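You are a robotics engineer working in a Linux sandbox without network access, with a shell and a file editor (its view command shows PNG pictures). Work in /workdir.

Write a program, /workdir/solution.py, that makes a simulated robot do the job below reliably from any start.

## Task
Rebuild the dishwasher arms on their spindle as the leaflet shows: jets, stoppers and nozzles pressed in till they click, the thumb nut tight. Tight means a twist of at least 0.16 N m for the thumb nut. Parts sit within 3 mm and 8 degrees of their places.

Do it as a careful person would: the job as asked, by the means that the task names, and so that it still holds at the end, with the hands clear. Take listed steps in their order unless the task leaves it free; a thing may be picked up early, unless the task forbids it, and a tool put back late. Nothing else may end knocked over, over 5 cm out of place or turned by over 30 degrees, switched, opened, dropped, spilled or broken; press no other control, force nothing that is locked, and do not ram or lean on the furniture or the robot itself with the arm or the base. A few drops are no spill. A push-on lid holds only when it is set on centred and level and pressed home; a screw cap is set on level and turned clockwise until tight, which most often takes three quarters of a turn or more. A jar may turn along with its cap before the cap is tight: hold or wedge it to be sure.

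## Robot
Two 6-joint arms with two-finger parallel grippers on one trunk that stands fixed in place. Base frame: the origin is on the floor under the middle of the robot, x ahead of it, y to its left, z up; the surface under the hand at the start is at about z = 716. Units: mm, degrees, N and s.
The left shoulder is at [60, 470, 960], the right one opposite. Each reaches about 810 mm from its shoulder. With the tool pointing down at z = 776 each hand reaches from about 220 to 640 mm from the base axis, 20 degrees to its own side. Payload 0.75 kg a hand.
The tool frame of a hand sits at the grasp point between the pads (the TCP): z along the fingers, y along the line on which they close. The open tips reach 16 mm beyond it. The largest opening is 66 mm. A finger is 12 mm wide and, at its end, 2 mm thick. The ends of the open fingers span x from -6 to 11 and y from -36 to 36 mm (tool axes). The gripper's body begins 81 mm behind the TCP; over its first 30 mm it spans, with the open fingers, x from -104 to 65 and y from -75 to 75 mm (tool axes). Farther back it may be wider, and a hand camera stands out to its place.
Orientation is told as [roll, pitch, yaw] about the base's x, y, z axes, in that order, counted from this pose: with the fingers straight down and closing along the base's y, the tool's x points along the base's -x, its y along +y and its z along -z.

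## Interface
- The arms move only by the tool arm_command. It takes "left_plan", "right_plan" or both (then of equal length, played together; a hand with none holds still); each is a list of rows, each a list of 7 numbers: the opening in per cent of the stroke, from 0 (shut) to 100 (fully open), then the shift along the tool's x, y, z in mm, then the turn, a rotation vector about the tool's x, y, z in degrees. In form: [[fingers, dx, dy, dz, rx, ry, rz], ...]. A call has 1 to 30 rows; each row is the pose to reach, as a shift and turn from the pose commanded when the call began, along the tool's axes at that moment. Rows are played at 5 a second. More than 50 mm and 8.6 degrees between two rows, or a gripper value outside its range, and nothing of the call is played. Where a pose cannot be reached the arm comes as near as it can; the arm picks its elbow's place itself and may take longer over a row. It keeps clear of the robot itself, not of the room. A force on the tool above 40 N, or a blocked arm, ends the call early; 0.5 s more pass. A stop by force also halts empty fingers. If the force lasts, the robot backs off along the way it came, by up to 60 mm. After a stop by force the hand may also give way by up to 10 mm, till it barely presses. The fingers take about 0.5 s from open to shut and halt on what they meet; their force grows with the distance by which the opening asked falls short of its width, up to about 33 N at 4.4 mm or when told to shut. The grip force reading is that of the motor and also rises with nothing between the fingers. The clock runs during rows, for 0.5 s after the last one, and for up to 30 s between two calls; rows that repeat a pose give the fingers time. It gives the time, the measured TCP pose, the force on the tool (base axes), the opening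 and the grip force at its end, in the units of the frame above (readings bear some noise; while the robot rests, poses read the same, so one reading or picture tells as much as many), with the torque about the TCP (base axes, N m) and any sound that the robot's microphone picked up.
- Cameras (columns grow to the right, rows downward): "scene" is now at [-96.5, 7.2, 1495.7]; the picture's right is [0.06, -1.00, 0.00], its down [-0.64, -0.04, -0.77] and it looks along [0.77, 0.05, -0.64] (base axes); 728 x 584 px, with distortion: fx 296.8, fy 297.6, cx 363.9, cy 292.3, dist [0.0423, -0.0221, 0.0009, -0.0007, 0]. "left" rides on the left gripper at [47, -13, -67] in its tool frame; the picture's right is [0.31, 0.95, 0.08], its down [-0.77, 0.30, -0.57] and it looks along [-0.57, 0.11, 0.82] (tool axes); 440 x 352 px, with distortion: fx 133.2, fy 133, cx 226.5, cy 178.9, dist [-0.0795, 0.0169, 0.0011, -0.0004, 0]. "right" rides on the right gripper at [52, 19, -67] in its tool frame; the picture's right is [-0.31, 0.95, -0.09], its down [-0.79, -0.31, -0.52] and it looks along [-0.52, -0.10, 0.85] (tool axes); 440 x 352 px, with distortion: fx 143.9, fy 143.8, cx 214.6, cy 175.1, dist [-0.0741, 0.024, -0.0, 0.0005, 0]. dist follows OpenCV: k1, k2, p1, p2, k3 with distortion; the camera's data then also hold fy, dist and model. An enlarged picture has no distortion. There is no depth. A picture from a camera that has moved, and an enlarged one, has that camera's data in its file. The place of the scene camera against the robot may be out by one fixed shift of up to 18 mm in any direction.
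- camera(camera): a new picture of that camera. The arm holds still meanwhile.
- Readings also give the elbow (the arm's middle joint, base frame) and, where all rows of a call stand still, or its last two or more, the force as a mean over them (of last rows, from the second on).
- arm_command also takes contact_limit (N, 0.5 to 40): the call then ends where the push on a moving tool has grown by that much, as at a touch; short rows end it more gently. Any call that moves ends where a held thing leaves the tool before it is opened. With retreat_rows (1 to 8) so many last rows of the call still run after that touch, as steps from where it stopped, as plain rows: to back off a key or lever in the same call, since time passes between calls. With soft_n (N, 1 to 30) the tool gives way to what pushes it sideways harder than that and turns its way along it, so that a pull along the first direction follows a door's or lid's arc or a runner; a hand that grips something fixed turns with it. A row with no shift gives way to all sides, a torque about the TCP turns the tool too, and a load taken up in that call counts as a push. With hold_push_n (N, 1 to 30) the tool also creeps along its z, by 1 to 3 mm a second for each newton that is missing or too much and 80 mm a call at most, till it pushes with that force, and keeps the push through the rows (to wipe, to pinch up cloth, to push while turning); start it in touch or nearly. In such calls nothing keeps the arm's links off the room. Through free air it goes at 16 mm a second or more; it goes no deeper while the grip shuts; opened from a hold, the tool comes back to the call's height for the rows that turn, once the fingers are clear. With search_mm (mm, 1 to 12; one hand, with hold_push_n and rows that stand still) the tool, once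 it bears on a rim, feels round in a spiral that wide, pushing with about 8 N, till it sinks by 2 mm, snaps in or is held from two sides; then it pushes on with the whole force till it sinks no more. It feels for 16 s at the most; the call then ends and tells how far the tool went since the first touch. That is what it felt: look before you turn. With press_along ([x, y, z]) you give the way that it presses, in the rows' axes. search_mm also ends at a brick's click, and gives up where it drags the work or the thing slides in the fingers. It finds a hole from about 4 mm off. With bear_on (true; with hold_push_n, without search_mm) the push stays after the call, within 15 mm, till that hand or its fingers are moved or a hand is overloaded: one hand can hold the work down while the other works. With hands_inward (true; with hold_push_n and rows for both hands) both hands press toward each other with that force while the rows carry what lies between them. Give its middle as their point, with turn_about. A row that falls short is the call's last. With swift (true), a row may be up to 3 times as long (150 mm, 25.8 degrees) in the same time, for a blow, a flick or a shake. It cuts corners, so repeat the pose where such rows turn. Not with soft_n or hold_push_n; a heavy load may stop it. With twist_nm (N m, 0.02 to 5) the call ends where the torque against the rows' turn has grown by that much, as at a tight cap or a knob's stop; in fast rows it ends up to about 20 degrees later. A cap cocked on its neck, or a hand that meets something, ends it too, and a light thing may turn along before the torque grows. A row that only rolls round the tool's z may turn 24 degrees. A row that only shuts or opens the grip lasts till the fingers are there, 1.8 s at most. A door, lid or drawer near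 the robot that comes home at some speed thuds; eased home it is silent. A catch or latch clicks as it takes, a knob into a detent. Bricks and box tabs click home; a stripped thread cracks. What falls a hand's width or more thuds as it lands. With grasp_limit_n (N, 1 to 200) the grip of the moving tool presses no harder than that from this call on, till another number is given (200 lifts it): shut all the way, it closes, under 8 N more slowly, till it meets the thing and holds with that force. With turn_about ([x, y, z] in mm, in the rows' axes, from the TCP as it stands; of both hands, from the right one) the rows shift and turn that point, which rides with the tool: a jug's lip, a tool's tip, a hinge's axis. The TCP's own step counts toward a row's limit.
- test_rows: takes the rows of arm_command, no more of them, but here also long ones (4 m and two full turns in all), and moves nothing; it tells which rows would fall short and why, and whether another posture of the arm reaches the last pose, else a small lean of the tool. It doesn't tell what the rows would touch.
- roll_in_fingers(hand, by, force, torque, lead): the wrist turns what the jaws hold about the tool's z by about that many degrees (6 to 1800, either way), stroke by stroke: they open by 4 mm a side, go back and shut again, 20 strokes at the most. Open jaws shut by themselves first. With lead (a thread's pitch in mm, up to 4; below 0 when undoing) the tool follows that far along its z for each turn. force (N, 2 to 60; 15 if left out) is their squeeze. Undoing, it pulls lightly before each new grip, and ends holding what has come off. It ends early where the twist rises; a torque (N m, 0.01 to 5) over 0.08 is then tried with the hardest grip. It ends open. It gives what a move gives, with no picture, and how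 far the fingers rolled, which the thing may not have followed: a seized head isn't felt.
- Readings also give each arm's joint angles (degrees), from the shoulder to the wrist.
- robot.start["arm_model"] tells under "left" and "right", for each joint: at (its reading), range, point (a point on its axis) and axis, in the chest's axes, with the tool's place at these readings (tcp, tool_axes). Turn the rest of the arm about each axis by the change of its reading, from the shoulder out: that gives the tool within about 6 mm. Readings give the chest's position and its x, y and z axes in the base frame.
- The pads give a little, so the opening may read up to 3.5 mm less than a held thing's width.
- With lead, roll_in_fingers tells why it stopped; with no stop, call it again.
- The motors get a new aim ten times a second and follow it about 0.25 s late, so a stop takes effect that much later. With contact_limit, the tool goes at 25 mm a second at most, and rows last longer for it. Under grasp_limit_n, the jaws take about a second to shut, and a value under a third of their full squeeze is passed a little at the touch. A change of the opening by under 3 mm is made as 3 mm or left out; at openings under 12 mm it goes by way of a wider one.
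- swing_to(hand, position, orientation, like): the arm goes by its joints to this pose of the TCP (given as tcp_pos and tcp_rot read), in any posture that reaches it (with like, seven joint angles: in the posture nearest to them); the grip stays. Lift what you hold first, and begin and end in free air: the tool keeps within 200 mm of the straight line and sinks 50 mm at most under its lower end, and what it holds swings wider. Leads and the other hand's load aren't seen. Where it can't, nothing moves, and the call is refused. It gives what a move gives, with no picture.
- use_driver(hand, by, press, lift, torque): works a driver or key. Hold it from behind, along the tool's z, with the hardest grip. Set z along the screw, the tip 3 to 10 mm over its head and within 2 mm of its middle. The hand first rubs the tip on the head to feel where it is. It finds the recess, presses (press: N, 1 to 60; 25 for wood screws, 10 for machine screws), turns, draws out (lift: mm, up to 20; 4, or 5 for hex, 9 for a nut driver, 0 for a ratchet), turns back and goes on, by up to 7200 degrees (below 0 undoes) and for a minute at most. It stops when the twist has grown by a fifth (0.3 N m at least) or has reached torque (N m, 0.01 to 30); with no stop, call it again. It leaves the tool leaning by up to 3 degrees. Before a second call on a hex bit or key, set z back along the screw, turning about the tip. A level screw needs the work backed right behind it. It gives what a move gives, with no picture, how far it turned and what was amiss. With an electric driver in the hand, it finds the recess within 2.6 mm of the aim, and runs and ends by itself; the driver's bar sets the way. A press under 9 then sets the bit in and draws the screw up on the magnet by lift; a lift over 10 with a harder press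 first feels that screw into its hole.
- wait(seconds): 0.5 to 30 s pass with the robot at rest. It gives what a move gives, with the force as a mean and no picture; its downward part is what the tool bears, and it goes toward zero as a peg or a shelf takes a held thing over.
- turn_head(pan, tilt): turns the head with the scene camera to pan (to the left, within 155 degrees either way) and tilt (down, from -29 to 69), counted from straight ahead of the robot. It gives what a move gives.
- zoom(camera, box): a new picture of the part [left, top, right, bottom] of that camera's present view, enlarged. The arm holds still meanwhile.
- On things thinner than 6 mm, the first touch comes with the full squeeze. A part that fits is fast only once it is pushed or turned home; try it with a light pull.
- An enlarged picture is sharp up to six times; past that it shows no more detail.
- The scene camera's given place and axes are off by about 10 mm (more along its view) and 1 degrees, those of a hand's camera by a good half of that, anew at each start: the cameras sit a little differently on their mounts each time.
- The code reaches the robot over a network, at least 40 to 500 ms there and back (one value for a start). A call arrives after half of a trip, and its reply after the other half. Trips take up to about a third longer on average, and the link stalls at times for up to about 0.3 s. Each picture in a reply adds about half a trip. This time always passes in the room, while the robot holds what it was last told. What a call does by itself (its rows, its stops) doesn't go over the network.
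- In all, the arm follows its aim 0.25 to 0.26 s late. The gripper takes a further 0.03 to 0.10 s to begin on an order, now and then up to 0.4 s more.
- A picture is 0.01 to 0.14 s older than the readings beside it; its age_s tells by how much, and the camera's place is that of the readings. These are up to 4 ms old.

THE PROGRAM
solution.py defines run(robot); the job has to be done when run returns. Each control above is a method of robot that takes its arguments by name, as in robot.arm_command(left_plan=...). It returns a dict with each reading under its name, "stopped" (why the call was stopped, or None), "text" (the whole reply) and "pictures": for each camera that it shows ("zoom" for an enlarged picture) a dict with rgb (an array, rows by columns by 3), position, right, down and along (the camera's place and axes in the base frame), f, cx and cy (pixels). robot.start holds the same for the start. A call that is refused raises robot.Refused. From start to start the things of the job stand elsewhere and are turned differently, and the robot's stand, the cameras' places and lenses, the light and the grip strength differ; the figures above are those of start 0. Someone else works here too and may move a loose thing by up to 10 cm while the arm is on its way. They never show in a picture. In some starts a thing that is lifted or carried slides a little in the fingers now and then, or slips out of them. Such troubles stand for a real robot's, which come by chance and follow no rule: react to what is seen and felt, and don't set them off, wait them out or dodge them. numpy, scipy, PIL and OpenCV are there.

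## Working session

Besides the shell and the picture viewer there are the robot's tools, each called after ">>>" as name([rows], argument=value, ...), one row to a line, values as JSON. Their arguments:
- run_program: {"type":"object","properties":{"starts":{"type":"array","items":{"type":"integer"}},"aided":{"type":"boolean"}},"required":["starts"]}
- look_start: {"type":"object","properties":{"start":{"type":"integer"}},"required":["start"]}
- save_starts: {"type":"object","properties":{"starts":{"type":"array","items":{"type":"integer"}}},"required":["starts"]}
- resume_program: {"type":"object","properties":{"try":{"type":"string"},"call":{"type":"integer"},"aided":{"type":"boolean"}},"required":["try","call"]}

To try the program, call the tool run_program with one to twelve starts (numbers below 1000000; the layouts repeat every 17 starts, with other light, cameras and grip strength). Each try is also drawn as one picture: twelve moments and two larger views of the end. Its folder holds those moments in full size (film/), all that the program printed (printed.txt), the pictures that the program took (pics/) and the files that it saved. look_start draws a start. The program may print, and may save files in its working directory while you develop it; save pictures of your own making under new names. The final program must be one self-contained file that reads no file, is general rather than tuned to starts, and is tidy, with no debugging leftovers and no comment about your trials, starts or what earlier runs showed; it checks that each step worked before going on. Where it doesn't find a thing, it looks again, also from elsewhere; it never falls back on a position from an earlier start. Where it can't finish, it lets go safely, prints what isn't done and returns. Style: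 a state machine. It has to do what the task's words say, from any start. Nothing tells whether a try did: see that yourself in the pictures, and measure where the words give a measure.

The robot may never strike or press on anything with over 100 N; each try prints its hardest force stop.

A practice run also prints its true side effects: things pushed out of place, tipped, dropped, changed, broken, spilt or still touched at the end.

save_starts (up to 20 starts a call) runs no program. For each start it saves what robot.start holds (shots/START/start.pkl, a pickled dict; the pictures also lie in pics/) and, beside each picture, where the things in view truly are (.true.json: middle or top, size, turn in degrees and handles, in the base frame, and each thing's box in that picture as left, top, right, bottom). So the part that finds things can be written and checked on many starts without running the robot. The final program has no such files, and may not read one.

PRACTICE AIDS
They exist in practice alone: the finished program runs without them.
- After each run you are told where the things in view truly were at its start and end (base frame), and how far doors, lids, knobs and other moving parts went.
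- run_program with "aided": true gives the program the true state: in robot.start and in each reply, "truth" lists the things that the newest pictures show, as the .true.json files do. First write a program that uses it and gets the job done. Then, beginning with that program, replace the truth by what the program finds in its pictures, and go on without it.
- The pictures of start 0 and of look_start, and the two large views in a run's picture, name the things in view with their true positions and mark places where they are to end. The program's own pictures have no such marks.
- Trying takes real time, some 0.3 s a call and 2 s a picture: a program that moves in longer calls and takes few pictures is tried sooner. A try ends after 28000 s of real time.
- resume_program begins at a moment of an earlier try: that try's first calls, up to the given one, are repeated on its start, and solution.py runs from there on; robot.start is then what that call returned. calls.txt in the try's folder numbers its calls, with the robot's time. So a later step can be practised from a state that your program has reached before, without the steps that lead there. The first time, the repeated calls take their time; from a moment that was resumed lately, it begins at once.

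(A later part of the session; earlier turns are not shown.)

```bash
cd /workdir; cat src/h_*.py src/i_*.py
```

```text
# ---------------------------------------------------------------- arms and hands

JOINT_AXES = np.array([UP, LEFT, LEFT, AHEAD, LEFT, AHEAD])
TOOL_AXES = turn(LEFT * np.pi / 2)
LINK_WEIGHTS = np.array([0, 8, 7, 0, 1, 7.5])                   # N
USUAL_POSTURE = np.array([0, -25, 50, 0, 65, 0]) * DEG
USUAL_TORQUES = np.array([0, 8, 3, 0, 0, 0])                    # N m
JOINT_DOUBTS = np.array([[2, 2.5, 2.5, 3.5, 3, 3],              # degrees
                         [0, .2, .3, .7, .7, 0],                # degrees per N m
                         [1.5, 1.5, 1.5, 1.5, 1.5, 1.5]])       # degrees per radian
HAND_PLAY = spread(.7, .7, .3, .3)
STROKE = 66
PINCH = np.array([2.5, 0, 11])                                  # where the fingers hold a thing
LEAST_BEND, EASY_BEND = 22 * DEG, 48 * DEG                      # of the elbow
FOLDING = np.array([[0, -.5, -.05, 0, .55, 0],                  # the turns that bend the elbow: the shoulder's part first,
                    [0, -.5, 1, 0, -.5, 0]])                    # then the whole
SAG = np.array([2, 0, 3.5])                                     # how far inward and under its aim a sinking arm rests
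GIVE = np.array([.2, .2, .16, .5, .5, 0]) * DEG / 1000          # of each joint, per N mm
MOST_TRIM = np.array([10, 10, 18])
PARKED = np.array([260, 0, 70])                                 # from the shoulder


class Chain:
    """An ideal arm. Its angles are waist, shoulder, elbow, forearm roll, wrist bend and spin; at zero it points ahead."""

    def __init__(self, model, chest):
        joints = np.array([model['point'][1], model['point'][3], model['point'][5], model['tcp']]) + chest
        self.shoulder = joints[0]
        self.upper, self.fore, self.hand = np.linalg.norm(np.diff(joints, axis=0), axis=1)

    def forward(self, angles):
        """The tool's pose, the places of the joints and of the tool, and the joints' axes."""
        places, axes, rotation = [self.shoulder], [], np.eye(3)
        for angle, axis, link in zip(angles, JOINT_AXES, (0, self.upper, self.fore, 0, 0, self.hand)):
            rotation = rotation @ turn(axis * angle)
            axes.append(rotation @ axis)
            places.append(places[-1] + rotation[:, 0] * link)
        return frame(places[-1], rotation @ TOOL_AXES), np.array(places), np.array(axes)

    def pose(self, angles):
        return self.forward(angles)[0]

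    def to_wrist(self, pose):
        return pose[:3, 3] - pose[:3, 2] * self.hand - self.shoulder

    def angles(self, pose, least_bend=0.0):
        wrist = self.to_wrist(pose)
        cosine = (wrist @ wrist - self.upper ** 2 - self.fore ** 2) / (2 * self.upper * self.fore)
        elbow = np.arccos(np.clip(cosine, -1, np.cos(least_bend)))
        shoulder = -np.arcsin(unit(wrist)[2]) - np.arctan2(self.fore * np.sin(elbow), self.upper + self.fore * np.cos(elbow))
        rest = (turn(UP * heading(wrist)) @ turn(LEFT * (shoulder + elbow))).T @ pose[:3, :3] @ TOOL_AXES.T
        down = np.copysign(1, -rest[2, 0])
        return np.array([heading(wrist), shoulder, elbow, np.arctan2(down * rest[1, 0], -down * rest[2, 0]),
                         down * np.arccos(np.clip(rest[0, 0], -1, 1)), np.arctan2(down * rest[0, 1], down * rest[0, 2])])

    def error_terms(self, angles):
        """What each joint's error grows with: nothing, the weight that it bears, and its angle."""
        _, places, axes = self.forward(angles)
        middles = (places[:-1] + places[1:]) / 2
        torques = [-LINK_WEIGHTS[j:] @ np.cross(axes[j], middles[j:] - places[j])[:, 2] / 1000 for j in range(6)]
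        return np.array([np.ones(6), torques - USUAL_TORQUES, angles - USUAL_POSTURE])


class Hand(Link):
    """A gripper. Its pose is the true one on the bench: that of the readings, put right by what its camera has seen."""

    def __init__(self, bench, name):
        belief, start = bench.belief, bench.robot.start
        super().__init__(belief, Link(belief, bench.base, frame(), spread(2, 2, .3, .1)), frame(), HAND_PLAY)
        self.bench, self.robot, self.name = bench, bench.robot, name
        self.chain = Chain(start['arm_model'][name], start['chest position'])
        self.side, self.home = np.sign(self.chain.shoulder[1]), self.chain.angles(frame(self.chain.shoulder + PARKED, FINGERS_DOWN))
        self.errors = belief.add(JOINT_DOUBTS.ravel())
        self.fingers = {side: Thing(belief, kind, self) for side, kind in FINGERS.items()}
        bench.fingers += self.fingers.values()
        self.angles, self.opening, self.heard = USUAL_POSTURE, STROKE, ''
        self.read(start)
        self.aim, self.goal, self.trim = self.reading, self.angles, np.zeros(3)
        self.held = None
        self.lens = start['pictures'][name]
        self.camera = Link(belief, self, inverse(self.reading) @ camera_pose(self.lens), spread(4, 5, .6, .6))

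    def read(self, reply):
        axes = Rotation.from_euler('xyz', reply[self.name + '_tcp_rot'], degrees=True).as_matrix() @ FINGERS_DOWN
        self.note_pose(frame(reply[self.name + '_tcp_pos'], axes))
        self.width, self.joints = reply[self.name + '_gripper_width'], reply[self.name + '_joint angles']
        self.force = np.array(reply[self.name + '_wrist_force'])
        self.heard += reply.get('heard') or ''
        for side, finger in self.fingers.items():
            finger.local, finger.found = frame(LEFT * side * self.width / 2), True
        return reply

    def note_pose(self, reading):
        angles = self.chain.angles(reading)
        keep = np.exp(-length(angles - self.angles) / (30 * DEG))
        self.belief.loosen(self.span, HAND_PLAY * np.sqrt(1 - keep ** 2), keep)
        self.reading, self.angles, self.terms = reading, angles, self.chain.error_terms(angles)

    def joint_errors(self, terms):
        return (self.belief.mean[self.errors].reshape(terms.shape) * terms).sum(0) * DEG

    def offset(self):
        return nudged(self.chain.forward(self.angles + self.joint_errors(self.terms))[0], self.step())

    def motion(self):
        motion, base = super().motion(), self.parent.pose()
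        _, places, axes = self.chain.forward(self.angles + self.joint_errors(self.terms))
        joints = twists(apply(base, places[:-1]), axes @ base[:3, :3].T)
        motion[:, self.errors] = np.hstack([joints * term for term in self.terms])
        return motion

    def angles_for(self, target):
        """The angles that would be read with the tool truly at the target."""
        angles = true = self.chain.angles(nudged(inverse(self.parent.pose()) @ target, -self.step()), LEAST_BEND)
        for _ in range(2):
            angles = true - self.joint_errors(self.chain.error_terms(angles))
        return angles

    def drag(self, angles):
        """How far the joints of a rising arm trail their aims: the more, the more weight the shoulder bears."""
        torque = (self.chain.error_terms(angles)[1] + USUAL_TORQUES)[1] + (.55 * self.held.kind.weight if self.held else 0)
        return np.array([0, .6 + .28 * torque, .65 + 1.5 * max(1 - angles[2] / EASY_BEND, 0), 0, -.4, 0]) * DEG

    def line(self, first, last):
        """Postures from one to another along a straight line, with the tool turning as the joints would turn it."""
        start, end = (self.chain.pose(angles)[:3, 3] for angles in (first, last))
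        count = int(max(length(end - start) / 38, length(last - first) / (20 * DEG))) + 1
        return [self.chain.angles(frame(start + share * (end - start), self.chain.pose(first + share * (last - first))[:3, :3]))
                for share in np.arange(1, count + 1) / count]

    def play(self, poses, **options):
        for first in range(0, len(poses), 20):
            part = poses[first:first + 20]
            rows = [np.r_[100 * self.opening / STROKE, step[:3, 3], turn_vector(step[:3, :3]) / DEG].tolist()
                    for step in inverse(self.aim) @ part]
            reply = self.read(self.robot.arm_command(**{self.name + '_plan': rows}, **options))
            self.aim = part[-1]
            self.heed(reply)
        return reply

    def heed(self, reply):
        if reply['stopped']:
            self.aim, self.goal = self.reading, self.angles
            raise (Halted if 'force' in reply['stopped'] else Trouble)(f'the {self.name} arm {reply["stopped"]}')

    def follow(self, postures, stride, **options):
        poses = []
        for first, last in zip([self.chain.angles(self.aim), *postures], postures):
            step = gap(self.chain.pose(last), self.chain.pose(first))
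            count = int(max(length(step[:3]) / stride, length(step[3:]) / (7 * DEG))) + 1
            poses += map(self.chain.pose, np.linspace(first, last, count + 1)[1:])
        return self.play(poses, **options)

    def move(self, target, stride=10, lifting=0.0, push=0.0):
        """Goes straight to a pose, allowing for this share of a rising arm's drag and for a downward push of so many N."""
        first, self.goal = self.goal, self.angles_for(target)
        _, places, axes = self.chain.forward(self.goal)
        load = GIVE * np.cross(axes, places[-1] - places[:-1])[:, 2] * push
        return self.follow(self.line(first, self.goal) - lifting * self.drag(self.goal) - load, stride)

    def glide(self, target):
        """A short move that keeps to its height, whichever way the shoulder turns."""
        self.move(target, lifting=1 if self.angles_for(target)[1] < self.angles[1] else .15)

    def roll(self, angles):
        """Turns the tool about its own axis to each of the angles in turn."""
        runs = [np.linspace(a, b, int(abs(b - a) / (20 * DEG)) + 2)[1:] for a, b in zip([0, *angles], angles)]
        return self.play([self.aim @ flat(0, 0, 0, angle) for run in runs for angle in (*run, run[-1])])

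    def cross(self, over_here, over_there, target):
        """Goes up, across and down. Near full reach, shoulder and elbow move in turn, lest their friction stop the arm."""
        def bent(angles, bend, part=1):
            return angles + max(bend - angles[2], 0) * FOLDING[part]

        def rising(*postures):
            return [angles - self.drag(angles) for angles in postures]

        down = self.angles_for(target)
        up = bent(self.angles_for(over_here), min(self.angles[2] - 2 * DEG, EASY_BEND))
        across = bent(self.angles_for(over_there), min(down[2] - 2 * DEG, EASY_BEND))
        if up[2] < EASY_BEND - DEG:
            self.follow(rising(self.angles, bent(up, EASY_BEND, 0)), 12)
            postures = [self.angles, self.angles, bent(up, EASY_BEND), bent(up, EASY_BEND)]
        else:
            postures = rising(*self.line(self.goal, up))
        postures += rising(*self.line(bent(up, EASY_BEND), bent(across, EASY_BEND)))
        if across[2] < EASY_BEND - DEG:
            self.follow(postures + rising(bent(across, EASY_BEND, 0)), 30)
            postures = [self.angles, self.angles, across]
        self.goal, self.trim = down, turn(UP * down[0]) @ SAG
        self.follow(postures + self.line(across, down), 40)

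    def flip(self, over_here, over_there, target):
        """Goes up, across and down, where the wrist is bent upward at one end of the way."""
        self.move(over_here, 25, lifting=1)
        across = self.angles_for(over_there)
        self.swing(across - self.drag(across))
        self.move(target, 25)
        self.trim = turn(UP * across[0]) @ SAG

    def lower(self, target, point, gain=.65, push=0.0):
        """One stage of a descent. Gives how far a point of the tool is left off its mark, and allows for that from now on."""
        self.move(shifted(target, self.trim), push=push)
        miss = apply(self.pose(), point) - apply(target, point)
        self.trim = np.clip(self.trim - gain * miss, -MOST_TRIM, MOST_TRIM)
        return miss

    def open_to(self, opening, **options):
        self.opening = min(opening, STROKE)
        return self.play([self.aim] * 2, **options)

    def shut(self, hard=True):
        """Closes gently till the fingers meet something, then squeezes."""
        self.open_to(0, grasp_limit_n=6)
        if hard:
            self.open_to(0, grasp_limit_n=200)

    def swing(self, angles):
        """Goes to a posture by the joints; after that the aim is known exactly."""
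        pose = self.chain.pose(angles)
        rotation = Rotation.from_matrix(pose[:3, :3] @ FINGERS_DOWN).as_euler('xyz', degrees=True)
        joints = self.joints + np.insert((angles - self.angles) / DEG * np.where(JOINT_AXES[:, 1], 1, -self.side), 2, 0)
        reply = self.read(self.robot.swing_to(hand=self.name, position=pose[:3, 3].tolist(), orientation=rotation.tolist(),
                                              like=joints.tolist()))
        self.aim, self.goal = pose, angles
        self.heed(reply)

    def view(self, field=.9):
        """An enlarged picture about the fingertips; field is the tangent of half its width."""
        size = np.array(self.lens['rgb'].shape[1::-1])
        seen = apply(inverse(self.camera.offset()), PINCH + UP * 15)
        half = size / 2 * min(2 * field * self.lens['f'] / size[0], .9)
        middle = np.clip(seen[:2] / seen[2] * self.lens['f'] + (self.lens['cx'], self.lens['cy']), half + 1, size - half - 1)
        picture = self.robot.zoom(camera=self.name, box=np.r_[middle - half, middle + half].tolist())['pictures']['zoom']
        self.note_pose(camera_pose(picture) @ inverse(self.camera.local))
        return View(picture, self.camera, self.bench.things + self.bench.fingers)

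    def look(self, field=.9):
        return self.view(field).absorb(list(self.fingers.values()) + self.bench.known())

    def shoulder(self):
        return apply(self.parent.pose(), self.chain.shoulder)

    def spare_reach(self, pose):
        return self.chain.upper + self.chain.fore - length(self.chain.to_wrist(inverse(self.parent.pose()) @ pose))

    def outward(self, point):
        return heading(point - self.shoulder())


def pinching(point, bearing, lean=0.0):
    """The tool's pose when it pinches at a point, with the fingers leaning toward a bearing and closing across it."""
    return frame(point, turn(UP * bearing) @ turn(-LEFT * lean) @ FINGERS_DOWN) @ frame(-PINCH)


# ---------------------------------------------------------------- choosing grips and places

SPARE_OPENING = 11
TWIST = 40 * DEG    # each way, to draw a tight plug
SWEPT = [16, 80, 95, 153, 160], [15, 45, 86, 86, 55]    # heights, and the radius that a twisting gripper takes up there
BEARINGS = np.arange(-180, 180, 10) * DEG
NEAREST = 290       # nothing is set down nearer to the robot

Plan = namedtuple('Plan', 'cost hand hold goal', defaults=(np.inf, None, None, None))


def skin(sections, spacing, layers):
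    """Points all over a shape that is given by its sections."""
    points = []
    for first, last in zip(sections, sections[1:]):
        for z, *spans in np.linspace(np.hstack(first), np.hstack(last), int((first[0] - last[0]) / layers) + 2):
            xs, ys = (np.linspace(low, high, int((high - low) / spacing) + 2) for low, high in (spans[:2], spans[2:]))
            points += itertools.product(xs, ys, [z])
    return np.array(points)


FINGER_SKIN = np.vstack([skin(BLADE, 10, 3), skin(KNUCKLE, 12, 12), skin(CARRIAGE, 12, 14)])
BODY_SKIN = np.vstack([skin(part, 11, 16) for part in (RAIL, HAND_CAMERA, BRACKET)])


def gripper_skin(opening):
    finger = FINGER_SKIN + LEFT * opening / 2
    return np.vstack([finger, finger * (1, -1, 1), BODY_SKIN])


def thing_skin(kind):
    return np.vstack([*np.linspace(kind.corners * (0, 1, 1), kind.corners, 12), kind.corners * (1, .3, 1)])


class Relief:
    """The height of all that stands on the bench, but for one thing."""
    MARGINS = {2: np.inf, 6: 3, 14: .7}     # what it costs to come nearer than so many mm

    def __init__(self, bench, skip=None):
        deck = apply(bench.base.pose(), DECK)
        self.heights = np.maximum(bench.clutter, patch(deck) * deck[:, 2].max())
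        for thing in bench.known():
            for solid in thing.kind.bodies * (not thing.rides_on(skip)):
                corners = apply(thing.pose(), solid.corners)
                self.heights = np.maximum(self.heights, patch(corners) * corners[:, 2].max())
        self.wider = {margin: widened(self.heights, margin) for margin in self.MARGINS}

    def sunk(self, points, margin):
        """How far each point lies under the highest thing within the margin."""
        return self.wider[margin][cells(points)] - points[:, 2]

    def crowding(self, pose, points):
        placed, headroom = apply(pose, points), np.clip(-points[:, 2] / 50, 0, 1)
        return next((cost for margin, cost in self.MARGINS.items() if (self.sunk(placed, margin) + margin * headroom > 0).any()), 0)

    def free_spot(self, hands):
        """A clear place for a small thing, in easy reach of the hands."""
        spots = CHART[(CHART[..., 0] >= NEAREST) & (widened(self.heights, 50) == 0)]
        return frame(spots[np.max([np.linalg.norm(spots - hand.shoulder(), axis=1) for hand in hands], 0).argmin()])


def pinch_height(floor, lean):
    """How high leaning fingers pinch when their tips are just clear of a floor."""
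    return floor + 1.3 + 5 * (abs(np.sin(lean)) + np.cos(lean))


def grips(kind, pose):
    """Tool poses that pinch a thing across its axis, in lists of those that hold it in the same way, each with its weakness."""
    ends = apply(pose, np.outer(kind.grip, UP))
    middle, floor = ends.mean(0), ends[:, 2].min() - kind.width / 2 * length(pose[:2, 2])
    for lean in sorted(np.arange(-50, 51, 5) * DEG, key=abs):
        point = np.r_[middle[:2], max(pinch_height(floor, lean), middle[2] - 2)]
        if kind in ARMS:
            fingers, bar = gripper_skin(kind.width - 2), kind.solids[0]
            for bearing, rise in itertools.product(np.arange(-180, 180, 6) * DEG, (2, 6, 10)):
                grip = pinching(point + UP * rise, yaw_of(pose) + bearing, lean)
                deep = point[2] + rise < pose[2, 3] + kind.height - 1.5
                if deep and not (np.abs(apply(inverse(pose) @ grip, fingers)) < bar.high + 1.5).all(1).any():
                    yield rise / 5, [grip]
        elif abs(pose[2, 2]) > .9:
            yield 0, [pinching(point, bearing, lean) for bearing in BEARINGS]
        else:
            for side in (1, -1):
                yield 0, [pinching(point, heading(side * pose[:3, 2]), lean)]


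def axial_grip(kind, pose, bearing):
    """The tool's pose when it holds an upright thing on its own axis, to turn it."""
    return pinching(pose[:3, 3] + UP * pinch_height(kind.grip[0], 0), bearing) @ frame(AHEAD * PINCH)


def axial_grips(kind, pose):
    return [(0, [axial_grip(kind, pose, bearing) for bearing in BEARINGS])] * int(pose[2, 2] > .9)


def strain(hand, pose, points, relief, weight=0.0, bends=(15, 118)):
    """How awkward it is for a hand to work at a pose; infinite where it can't."""
    raised = shifted(inverse(hand.parent.pose()) @ pose, UP * 45)
    spare = hand.spare_reach(shifted(pose, UP * 45))
    _, _, elbow, roll, bend, spin = (hand.chain.angles(raised) - hand.joint_errors(hand.terms)) / DEG
    if spare < 21 or elbow > 150 or abs(roll) > 80 or not bends[0] < bend < bends[1] or abs(spin) > 160:
        return np.inf
    stretch = (max(70 - spare, 0) / 20) ** 2 * (1 + weight)
    return relief.crowding(pose, points) + (lean_of(pose) / (20 * DEG)) ** 2 + (spin / 60) ** 2 + (roll / 40) ** 2 + stretch


def best_plan(hands, kind, start, choices, goals, relief):
    """The least awkward way for one of the hands to carry a thing to one of the goal poses in one of the grips."""
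    best, points = Plan(), gripper_skin(kind.width + SPARE_OPENING)
    for (weakness, alike), hand in itertools.product(choices, hands):
        if (lean_of(alike[0]) / (20 * DEG)) ** 2 < best.cost:
            costs = [weakness + strain(hand, grip, points, relief, kind.weight) for grip in alike]
            cost, hold = min(costs), inverse(start) @ alike[np.argmin(costs)]
            for goal in goals * int(cost < best.cost):
                total = cost + strain(hand, goal @ hold, points, relief, kind.weight)
                if total < best.cost:
                    best = Plan(total, hand, hold, goal)
    return best


def spun(kind, pose):
    """The poses that look the same as this one."""
    return [frame(pose[:3, 3], turn(UP * angle) @ pose[:3, :3]) for angle in ((0, np.pi) if kind in ARMS else BEARINGS)]


def way_cost(way, relief):
    """How long and how narrow a way over the bench top is for a rack."""
    points, cost = thing_skin(RACK) + UP, 0
    for first, last in zip(way, way[1:]):
        step = gap(last, first)
        narrow = [min(relief.crowding(nudged(first, step * share), points), 50) for share in np.linspace(.1, 1, 10)]
        cost += (length(step[:3]) / 150 + length(step[3:]) / 2) * (1 + np.mean(narrow))
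    return cost


def best_way(start, goal, relief):
    """A rack's way from one pose to another: straight, or by the near edge of the bench."""
    ways, step = [[start, goal]], gap(goal, start)
    for share, turned in itertools.product((0, .2, .5, .8, 1), (0, .5, 1)):
        between = nudged(start, step * np.repeat((share, turned), 3))
        ways.append([start, shifted(between, AHEAD * (NEAREST - between[0, 3])), goal])
    return min(ways, key=lambda way: way_cost(way, relief))


def drawing_grip(hand, kind, pose):
    """The grip for twisting a plug out, with the bulk of the gripper turned away from the other hand."""
    return axial_grip(kind, pose, hand.side * 40 * DEG)


def steadying(helper, rack, pose, plugs, relief):
    """For each plug, the cost and the pose of a grip on a stopper that keeps the rack down and leaves room to twist the plug.

    The helper comes in flat, with its wrist bent upward, to stay clear of the other gripper.
    """
    points, best = gripper_skin(STOPPER.width + SPARE_OPENING), dict.fromkeys(plugs, (np.inf, None, None))
    anchors = [thing for thing in helper.bench.all_of(STOPPER) if thing.parent is rack]
    for anchor, skew, lean in itertools.product(anchors, (-15, 0, 15), (54, 60)):
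        spot = apply(pose @ anchor.local, UP * 19)
        grip = pinching(spot, heading(-anchor.local[0, 3] * pose[:3, 0]) + skew * DEG, lean * DEG)
        cost, placed = strain(helper, grip, points, relief, bends=(-90, -22)), apply(grip, points)
        for plug in plugs:
            away = np.linalg.norm((placed - apply(pose, plug.local[:3, 3]))[:, :2], axis=1)
            room = (away - np.interp(placed[:, 2], *SWEPT)).min()
            if room > 5 and cost + 60 / room < best[plug][0]:
                best[plug] = cost + 60 / room, anchor, grip
    return best


def stations(hand, helper, rack, plugs, relief):
    """Poses of a rack at which one hand can draw the plugs while the other steadies it, the best first."""
    def cost(pose):
        total = relief.crowding(pose, thing_skin(RACK) + UP)
        for plug in plugs:
            total += strain(hand, drawing_grip(hand, plug.kind, pose @ plug.local), points, relief)
        return total if total == np.inf else total + sum(best[0] for best in steadying(helper, rack, pose, plugs, relief).values())

    points = np.vstack([apply(flat(0, 0, 0, angle), gripper_skin(30)) for angle in (-TWIST, 0, TWIST)])
    poses = [flat(x, y, 0, (end + helper.side * skew) * DEG) for x in range(280, 381, 20) for y in range(-140, 141, 20)
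             for end in (-90, 90) for skew in (0, 15, 30, 45)]
    costs = [cost(pose) for pose in poses]
    log('RES stations', np.sort(costs)[:3], np.isfinite(costs).sum())
    return [poses[index] for index in np.argsort(costs) if costs[index] < np.inf]
```

```bash
cd /workdir; cat src/j_*.py src/k_*.py; cat dev/x12.py
```

```text
# ---------------------------------------------------------------- handling things

HEADROOM = 20
HOVER, *STAGES = 58, 42, 28, 17, 9, 3
LEVEL_GAIN = np.array([.3, .3, 0])


def travel(hand, target, tries=4):
    """Goes to a pose, over all that stands in the way."""
    relief, points, start = Relief(hand.bench, hand.held), gripper_skin(hand.width), hand.pose()
    if hand.held:
        points = np.vstack([points, apply(hand.held.offset(), thing_skin(hand.held.kind))])
    path = [nudged(start, gap(target, start) * share) for share in np.linspace(0, 1, 30)]
    height = HEADROOM + max(pose[2, 3] + relief.sunk(apply(pose, points), 14).max() for pose in path)
    over_here, over_there = (shifted(pose, UP * max(height - pose[2, 3], 5)) for pose in (start, target))
    try:
        if min(hand.angles[4], hand.angles_for(target)[4]) < 0:
            hand.flip(shifted(over_here, UP * 40), shifted(over_there, UP * 40), target)
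        else:
            hand.cross(over_here, over_there, target)
    except Halted:
        if not tries:
            raise
        travel(hand, target, tries - 1)


def park(hand):
    if length(hand.angles - hand.home) > 15 * DEG:
        travel(hand, hand.parent.pose() @ hand.chain.pose(hand.home))


def rise(hand, height):
    hand.move(shifted(hand.pose(), UP * height), min(height / 2, 15), lifting=1)


def sight(hand, *things):
    """Makes sure that things are where they are believed to be, or close by."""
    view = hand.view()
    scores = view.absorb(list(hand.fingers.values()) + hand.bench.known())
    for thing in things:
        if scores.get(thing, 0) < MATCH:
            thing.unsettle(10)
            if view.absorb(hand.bench.riders(thing)).get(thing, 0) < MATCH:
                raise Trouble(f'the {thing.kind.name} is not where it was')


def slanting(hand, pose, height):
    """A pose on the way down to this one. The way slants, so that no joint has to turn back against its friction."""
    aside = .1 * height ** 1.26
    outward = aside * min(hand.spare_reach(pose) / 60, 1)
    return shifted(pose, turn(UP * hand.outward(pose[:3, 3])) @ (outward, .8 * aside * hand.side, height))


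def approach(hand, target, point, *watched):
    """Brings a point of the tool to just over its place at the pose that target() gives, and watches things on the way."""
    travel(hand, slanting(hand, target(), HOVER))
    for height in STAGES:
        first = height == STAGES[0]
        hand.lower(slanting(hand, target(), height), point, .9 if first else np.array([.5, .5, .35]))
        for thing in watched:
            thing.unsettle(3 if first else .1)
        sight(hand, *watched)
        log('   stage', height, (apply(hand.pose(), point) - apply(slanting(hand, target(), height), point)).round(1))


def sink(hand, target, point, heights, push):
    """Goes straight down by these heights over a pose, till it pushes so hard. Gives the height that is left."""
    free = hand.force[2]
    for height in heights:
        left = height + hand.lower(shifted(target, UP * height), point, LEVEL_GAIN)[2]
        log('   sink', height, (apply(hand.pose(), point) - apply(target, point)).round(1), round(hand.force[2] - free, 1))
        if hand.force[2] - free > push:
            break
    return left


def surround(hand, thing, hold, opening, top):
    """Goes down with open fingers till the tool has the pose hold on a thing; top is the height at which they get to it."""
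    hand.opening = opening
    entry = top - apply(thing.pose() @ hold, PINCH)[2]
    approach(hand, lambda: shifted(thing.pose() @ hold, UP * entry), PINCH, thing)
    miss = hand.lower(thing.pose() @ hold, PINCH)
    log('   final', miss.round(1))
    if length(miss) > 5:
        raise Trouble(f'the fingers did not get round the {thing.kind.name}')


def grasp(hand, thing, hold):
    surround(hand, thing, hold, thing.kind.width + SPARE_OPENING, apply(thing.pose(), thing.kind.corners)[:, 2].max())
    hand.shut()
    if abs(hand.width - thing.kind.width) > 6:
        raise Trouble(f'the fingers missed the {thing.kind.name}')


def pick(hand, thing, hold):
    grasp(hand, thing, hold)
    thing.unsettle(1.5)
    sight(hand, thing)
    thing.hang_on(hand)
    thing.unsettle()
    hand.held = thing
    log('   held', thing.offset()[:3, 3], thing.offset()[:3, 2])


def comes_free(hand, rack, seat):
    """Whether the rack has stayed on the bench, now that the hand has lifted the plug from this seat."""
    places = [(rack, None, flat(*rack.pose()[:2, 3], 0, yaw_of(rack.pose())), spread(4, 0, 0, 3)),
              (rack, None, hand.held.pose() @ inverse(seat), spread(3, 3, 3, 3))]
    if not hand.bench.choose(places, [hand.view(1.2)], MATCH):
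        raise Trouble('the rack is not where it was')
    log('RES clearance', apply(inverse(rack.pose() @ seat), hand.held.pose()[:3, 3]), rack.pose()[2])
    return apply(inverse(rack.pose() @ seat), hand.held.pose()[:3, 3])[2] > STEM - 2


def bring(hand, goal, entry, *watched):
    """Carries the held thing to just over the place where it first meets its seat, so high over the goal."""
    thing = hand.held
    approach(hand, lambda: shifted(goal(), UP * entry) @ inverse(thing.offset()), thing.offset()[:3, 3], thing, *watched)
    log('   held', thing.offset()[:3, 3], thing.offset()[:3, 2])
    return goal() @ inverse(thing.offset()), thing.offset()[:3, 3]


def slide(hand, way, hold, height):
    """Takes a rack along a way, so high over the bench top; hold is the tool's pose on the rack."""
    for first, last in zip(way, way[1:]):
        step = gap(last, first)
        for share in np.linspace(0, 1, int(length(step[:3]) / 35 + length(step[3:]) / (25 * DEG)) + 2)[1:]:
            hand.glide(shifted(nudged(first, step * share), UP * height) @ hold)
            log('   slide', (gap(hand.pose() @ inverse(hold), nudged(first, step * share)) / MM_AND_DEGREES).round(1))


def let_go(hand, opening):
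    """Takes the load off the arm, then opens the fingers."""
    hand.move(hand.pose(), lifting=.35)
    hand.open_to(opening)
    hand.held = None


def release(hand, parent, local, deviations):
    """Leaves the held thing on a parent. Tells whether it shows there."""
    thing = hand.held
    let_go(hand, thing.kind.width + SPARE_OPENING)
    thing.put(parent, local, deviations)
    rise(hand, 30)
    sight(hand, thing)


# ---------------------------------------------------------------- the job

SHAFT_TOP, STUD_TOP = 105, 113
RELAY_COST = 4
ALIGNED = .7 * DEG
TIGHT = .3          # N m
MOST_TROUBLES = 8   # with one part

Seat = namedtuple('Seat', 'kind holder place')
State = Enum('State', 'PREPARE CHOOSE FETCH SHIFT_RACK DRAW STEADY TWIST PASS_ON THREAD PRESS SCREW RETURN_RACK ALIGN RECOVER FINISH DONE')


class Job:
    """The state machine. Each state is a method that gives the next state; any trouble leads to RECOVER."""

    def __init__(self, robot):
        self.robot = robot
        self.bench = bench = Bench(robot)
        self.hands = [Hand(bench, 'right'), Hand(bench, 'left')]
        self.seats = [Seat(WASHER, bench.spindle, (0, 0, 35)),
                      Seat(WASH_ARM, bench.spindle, (0, 0, 41)),
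                      *[Seat(JET, bench.wash_arm, (x, 0, 10)) for x in JET_HOLES],
                      *[Seat(STOPPER, bench.wash_arm, (x, 0, 10)) for x in STOPPER_HOLES],
                      Seat(BUSH, bench.spindle, (0, 0, 67)),
                      Seat(RINSE_ARM, bench.spindle, (0, 0, 83)),
                      *[Seat(NOZZLE, bench.rinse_arm, (x, 0, 6)) for x in NOZZLE_HOLES],
                      Seat(NUT, bench.spindle, (0, 0, 103))]
        self.fitted = {}        # seat: thing
        self.tight = set()      # (rack, kind of plug) that don't part by themselves
        self.homes = {}         # rack that was shifted: its first pose, and the web between its stoppers' holes
        self.troubles = 0
        self.seat = self.thing = self.plan = None
        self.state = State.PREPARE

    def run(self):
        while self.state is not State.DONE:
            try:
                self.state = getattr(self, self.state.name.lower())()
            except (Trouble, self.robot.Refused):
                self.troubles += 1
                self.state = State.RECOVER if self.troubles < 3 else State.DONE

    def other(self, hand):
        return self.hands[hand is self.hands[0]]

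    def prepare(self):
        for hand in self.hands:
            hand.swing(hand.home)
        self.bench.aim_head()
        self.bench.survey()
        for hand in self.hands:
            spot = min((rack.pose()[:3, 3] for rack in self.bench.all_of(RACK)), key=lambda spot: length(spot - hand.shoulder()))
            for height, lean, swing, hand.opening in ((110, 0, 0, 60), (70, 20, 35, 35), (60, 0, -35, 45)):
                hand.move(pinching(spot + UP * height, hand.outward(spot) + swing * DEG, lean * DEG))
                view = hand.view()
                view.absorb(list(hand.fingers.values()))
                view.absorb(self.bench.known())
            park(hand)
        return State.CHOOSE

    def choose(self):
        """Picks the next seat in the leaflet's order, a part for it and a way to get it there."""
        seats = [seat for seat in self.seats if seat not in self.fitted]
        kind = seats[0].kind if seats else None
        if kind in (NUT, None):
            if self.homes:
                return State.RETURN_RACK
            if self.skewed():
                return State.ALIGN
        if not seats:
            return State.FINISH
        self.seat = min((seat for seat in seats if seat.kind is kind), key=lambda seat: apply(seat.holder.pose(), seat.place)[1])
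        loose = [thing for thing in self.bench.all_of(kind) if thing not in self.fitted.values()]
        self.thing = self.bench.thumb_nut() if kind is NUT else min(loose, key=lambda thing: thing.pose()[1, 3], default=None)
        if not self.thing:
            raise Trouble(f'no {kind.name} is in sight')
        if (self.thing.parent, kind) in self.tight:
            return State.DRAW
        self.plan_carry(self.hands, self.thing.pose(), list(grips(kind, self.thing.pose())))
        return State.FETCH

    def plan_carry(self, hands, start, choices):
        """Plans to take the part to its seat or, where that is awkward, to a spot from which it is easy."""
        kind, relief = self.thing.kind, Relief(self.bench, self.thing)
        goals, spot = spun(kind, self.seat.holder.pose() @ frame(self.seat.place)), relief.free_spot(self.hands)
        fitting = axial_grips if kind is NUT else grips
        self.plan = best_plan(hands, kind, start, axial_grips(kind, start) if kind is NUT else choices, goals, relief)
        log('PLAN', kind.name, self.seat.place, round(self.plan.cost, 1), self.plan.hand and (self.plan.hand.name, round(lean_of(start @ self.plan.hold) / DEG)))
        if self.plan.cost > RELAY_COST and kind not in ARMS:
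            first = best_plan(hands, kind, start, choices, spun(kind, spot), relief)
            second = best_plan(self.hands, kind, spot, fitting(kind, spot), goals, relief)
            if first.cost + second.cost + RELAY_COST < self.plan.cost:
                self.plan, self.seat = first, None
                log('RELAY', round(first.cost, 1), round(second.cost, 1), first.hand.name, round(lean_of(start @ first.hold) / DEG), spot[:2, 3])
        if not self.plan.hand:
            raise Trouble(f'there is no way to grip the {kind.name}')

    def delivery(self):
        if not self.seat:
            return State.PASS_ON
        return State.SCREW if self.seat.kind is NUT else State.THREAD if self.seat.holder is self.bench.spindle else State.PRESS

    def fetch(self):
        """Picks the part up. A plug that brings its rack along is set down again."""
        hand, thing, rack, seat = self.plan.hand, self.thing, self.thing.parent, self.thing.local
        park(self.other(hand))
        pick(hand, thing, self.plan.hold)
        if rack:
            rise(hand, STEM + 6)
            if not comes_free(hand, rack, seat):
                self.tight.add((rack, thing.kind))
                self.set_rack_down(hand, rack, seat)
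                return State.CHOOSE
            rack.level(spread(1, 0, 0, 1))
        rise(hand, 25)
        return self.delivery()

    def set_rack_down(self, hand, rack, seat):
        plug = hand.held
        pose = plug.pose() @ inverse(seat)
        rack.put(None, flat(*pose[:2, 3], 0, yaw_of(pose)), spread(4, 0, 0, 4))
        hand.trim = turn(UP * hand.angles[0]) @ SAG
        sink(hand, rack.pose() @ seat @ inverse(plug.offset()), plug.offset()[:3, 3], (8, 4, 1, -2, -5), 4)
        release(hand, rack, seat, spread(.5, 1, 1))

    def shift_rack(self):
        """Takes a rack by a tight plug to where both hands get at it."""
        plug, rack, seat = self.thing, self.thing.parent, self.thing.local
        hand, relief = self.drawer(rack), Relief(self.bench, rack)
        plugs = [thing for thing in self.bench.all_of(plug.kind) if thing.parent is rack]
        choices = [(weakness, [grip]) for weakness, alike in grips(plug.kind, plug.pose()) for grip in alike]
        around = Relief(self.bench, plug)
        plans = (best_plan([hand], plug.kind, plug.pose(), choices, [station @ seat], around)
                 for station in stations(hand, self.other(hand), rack, plugs, relief))
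        plan = next((plan for plan in plans if plan.hand), None)
        if not plan:
            raise Trouble('there is no room to work on the rack')
        web = np.mean([thing.local[:3, 3] for thing in self.bench.all_of(STOPPER) if thing.parent is rack], 0) * AHEAD
        self.homes.setdefault(rack, (rack.pose(), web))
        park(self.other(hand))
        pick(hand, plug, plan.hold)
        way = best_way(rack.pose(), plan.goal @ inverse(seat), relief)
        rise(hand, 6)
        slide(hand, way, seat @ inverse(plug.offset()), 7)
        self.set_rack_down(hand, rack, seat)
        return State.CHOOSE

    def drawer(self, rack):
        """The hand on whose side the rack belongs."""
        home = self.homes[rack][0] if rack in self.homes else rack.pose()
        return min(self.hands, key=lambda hand: length(home[:3, 3] - hand.shoulder()) - 150 * hand.side)

    def draw(self):
        """Twists a tight plug out while the other hand keeps the rack down."""
        plug, rack, seat = self.thing, self.thing.parent, self.thing.local
        hand = self.drawer(rack)
        helper = self.other(hand)
        _, anchor, grip = steadying(helper, rack, rack.pose(), [plug], Relief(self.bench, rack))[plug]
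        if not anchor or rack not in self.homes:
            return State.SHIFT_RACK
        steady = inverse(anchor.pose()) @ grip
        park(helper)
        pick(hand, plug, inverse(plug.pose()) @ drawing_grip(hand, plug.kind, plug.pose()))
        self.job = hand, helper, anchor, steady, rack, seat
        return State.STEADY

    def steady(self):
        hand, helper, anchor, steady, rack, seat = self.job
        grasp(helper, anchor, steady)
        helper.move(helper.pose(), push=20)
        return State.TWIST

    def twist(self):
        hand, helper, anchor, steady, rack, seat = self.job
        start = hand.pose()
        for height in range(1, STEM + 5):
            hand.move(shifted(start, UP * height), lifting=1)
            hand.roll([TWIST, -TWIST, 0])
            log('RES twist', height, round(hand.pose()[2, 3] - start[2, 3], 1), hand.force.round(), helper.force.round(), _state(hand))
        let_go(helper, anchor.kind.width + SPARE_OPENING)
        rise(helper, 25)
        park(helper)
        if not comes_free(hand, rack, seat):
            self.set_rack_down(hand, rack, seat)
            raise Trouble('the jet is stuck')
        rack.level(spread(1, 0, 0, 1))
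        rise(hand, 25)
        hand.held.unsettle(6)
        sight(hand, hand.held)
        self.plan_carry([hand], self.thing.pose(), [(0, [hand.pose()])])
        return self.delivery()

    def pass_on(self):
        """Stands the part on a free spot."""
        hand, thing = self.plan.hand, self.thing
        sink(hand, *bring(hand, lambda: self.plan.goal, 0), (-1, -4, -7), 3)
        release(hand, None, flat(*thing.pose()[:2, 3]), spread(2))
        return State.CHOOSE

    def seated(self):
        """The part's pose on its holder when it is in its seat."""
        return flat(*self.seat.place, yaw_of(inverse(self.seat.holder.pose()) @ self.plan.goal))

    def tick_off(self):
        self.fitted[self.seat], self.troubles = self.thing, 0
        return State.CHOOSE

    def thread(self):
        """Lowers the part over the spindle."""
        hand, spindle, local = self.plan.hand, self.seat.holder, self.seated()
        entry = SHAFT_TOP - local[2, 3]
        heights = [entry - 2, *np.linspace(entry - 8, 0, int(entry / 10) + 1), -3, -6]
        if sink(hand, *bring(hand, lambda: spindle.pose() @ local, entry), heights, 7) > 3:
            raise Trouble(f'the {self.thing.kind.name} is stuck on the spindle')
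        release(hand, spindle, local, spread(.5, .5, .3, 3))
        return self.tick_off()

    def press(self):
        """Sets the plug into its hole and pushes till it clicks."""
        hand, arm, local = self.plan.hand, self.seat.holder, self.seated()
        target, point = bring(hand, lambda: arm.pose() @ local, STEM, arm)
        hand.heard = ''
        if sink(hand, target, point, (9, 6, 3, 0), 6) > 6:
            raise Trouble(f'the {self.thing.kind.name} missed its hole')
        for push in range(5, 36, 5):
            miss = hand.lower(target, point, LEVEL_GAIN, push)
            log('   push', push, miss.round(1), hand.force)
            if hand.heard:
                break
        else:
            raise Trouble(f'the {self.thing.kind.name} does not click')
        log('RES pressed', push, miss.round(1), hand.heard)
        arm.level(spread(.3, .2, .3, 2))
        release(hand, arm, local, spread(.3, .5, .5))
        return self.tick_off()

    def screw(self):
        """Sets the nut on its stud and turns it tight."""
        hand, spindle, local = self.plan.hand, self.seat.holder, self.seated()
        sink(hand, *bring(hand, lambda: spindle.pose() @ local, STUD_TOP - local[2, 3]), np.arange(9, -8, -2), 7)
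        for _ in range(4):
            reply = hand.read(self.robot.roll_in_fingers(hand=hand.name, by=720, force=15, torque=TIGHT, lead=1))
            log('RES', reply['text'][:400].replace('\n', ' '))
            if reply['stopped']:
                break
        hand.aim, hand.goal, hand.held, hand.opening = hand.reading, hand.angles, None, 45
        self.thing.put(spindle, local, spread(.5, 2, .5))
        rise(hand, 40)
        sight(hand, self.thing)
        return self.tick_off()

    def return_rack(self):
        """Slides an emptied rack back to where it stood, with the fingers in the stoppers' holes."""
        rack, (home, web) = next(iter(self.homes.items()))
        relief = Relief(self.bench, rack)
        choices = [(0, [rack.pose() @ pinching(web + UP * pinch_height(RACK.grip[0], 0), bearing)]) for bearing in (0, np.pi)]
        plan = best_plan(self.hands, RACK, rack.pose(), choices, [home], relief)
        if not plan.hand:
            raise Trouble('the rack is out of reach')
        hand = plan.hand
        park(self.other(hand))
        pick(hand, rack, plan.hold)
        slide(hand, best_way(rack.pose(), home, relief), inverse(rack.offset()), 0)
        release(hand, None, flat(*rack.pose()[:2, 3], 0, yaw_of(rack.pose())), spread(3, 0, 0, 3))
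        miss = gap(rack.pose(), home)
        log('RES rack back', (miss / MM_AND_DEGREES).round(1))
        if length(miss[:3]) < 20 and length(miss[3:]) < 12 * DEG:
            del self.homes[rack]
        return State.CHOOSE

    def skewed(self):
        """The spray arms that don't lie along the spindle's plate."""
        arms = [self.bench.wash_arm, self.bench.rinse_arm]
        for hand in self.hands:
            park(hand)
        for arm in arms:
            arm.unsettle(5)
        self.bench.view_of(apply(arms[0].pose(), WASH_ARM.corners) * (1, 1, 1.3)).absorb(self.bench.riders(self.bench.spindle))
        log('RES skew', [round(wrapped(yaw_of(arm.offset()), np.pi) / DEG, 1) for arm in arms])
        return [arm for arm in arms if abs(wrapped(yaw_of(arm.offset()), np.pi)) > ALIGNED]

    def align(self):
        """Shuts the fingers round the place where an arm's end belongs, which brings it there."""
        arm = self.skewed()[0]
        bar, skew = arm.kind.solids[0], wrapped(yaw_of(arm.offset()), np.pi)
        end, most = bar.high[0] - 7, (STROKE / 2 - bar.high[1] - 5) / bar.high[0]
        holds = [flat(0, 0, 0, -np.clip(skew, -most, most)) @ pinching((side * end, 0, bar.high[2] - 5), bearing)
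                 for side in (-1, 1) for bearing in (0, np.pi)]
        relief = Relief(self.bench, self.bench.spindle)
        hand, hold = min(itertools.product(self.hands, holds),
                         key=lambda way: strain(way[0], arm.pose() @ way[1], gripper_skin(STROKE), relief))
        surround(hand, arm, hold, STROKE, arm.pose()[2, 3] + bar.high[2])
        hand.shut(hard=False)
        hand.open_to(STROKE)
        arm.put(arm.parent, arm.offset() @ flat(0, 0, 0, -np.clip(skew, -most, most)), spread(.3, .2, .3, 2))
        rise(hand, 40)
        sight(hand, arm)
        return State.CHOOSE

    def recover(self):
        for hand in self.hands:
            if hand.held:
                return State.DONE
            hand.open_to(max(hand.opening, hand.width + SPARE_OPENING))
            park(hand)
        self.bench.survey()
        return State.CHOOSE

    def finish(self):
        return State.DONE


def run(robot):
    Job(robot).run()

def _experiment(job):
    hand,helper,anchor,steady,rack,seat=job.job;plug=hand.held;z=0
    for n,(mode,pull) in enumerate([('one',3),('swift',0),('swift',6),('one',6),('one',10)]+[('swift',5)]*8):
        try:
            let_go(hand,26);plug.put(rack,shifted(seat,UP*z),spread(.3,2,2));rack.unsettle(1);hand.look();z=plug.offset()[2,3]-6
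            T=drawing_grip(hand,JET,plug.pose())@frame((-1,0,min(z,3)));hand.trim=turn(UP*hand.angles[0])@SAG
            for i in range(2):miss=hand.lower(T,PINCH)
            log('RES z',round(z,1),_state(hand)[[0,-3,-2,-1]],'miss',miss.round(1),'next',mode,pull)
            hand.open_to(0);T=hand.pose();hand.move(T,25,lifting=1,push=-pull);A=hand.aim;R=lambda a:A@flat(0,0,0,a*DEG)
            if mode=='one':hand.roll([TWIST,-TWIST,0])
            if mode=='swift':hand.play([R(a) for a in(23,46,23,0,-23,-46,-23,0)])
            if mode=='swift2':hand.play([R(a) for a in(35,-35,35,-35,0)],swift=True)
            if mode=='rock':
                c=frame(UP*20);hand.play([A@c@frame(axes=turn(AHEAD*a*DEG))@inverse(c) for a in(4,8,2,-4,-8,-2,4,8,2,-4,-8,0)])
            log('RES    rose',round(hand.pose()[2,3]-T[2,3],1),_state(hand),hand.force.round(),hand.width)
            if hand.pose()[2,3]-T[2,3]+z>9:break
        except Trouble:pass
    rise(hand,8);log('RES end',_state(hand))
```

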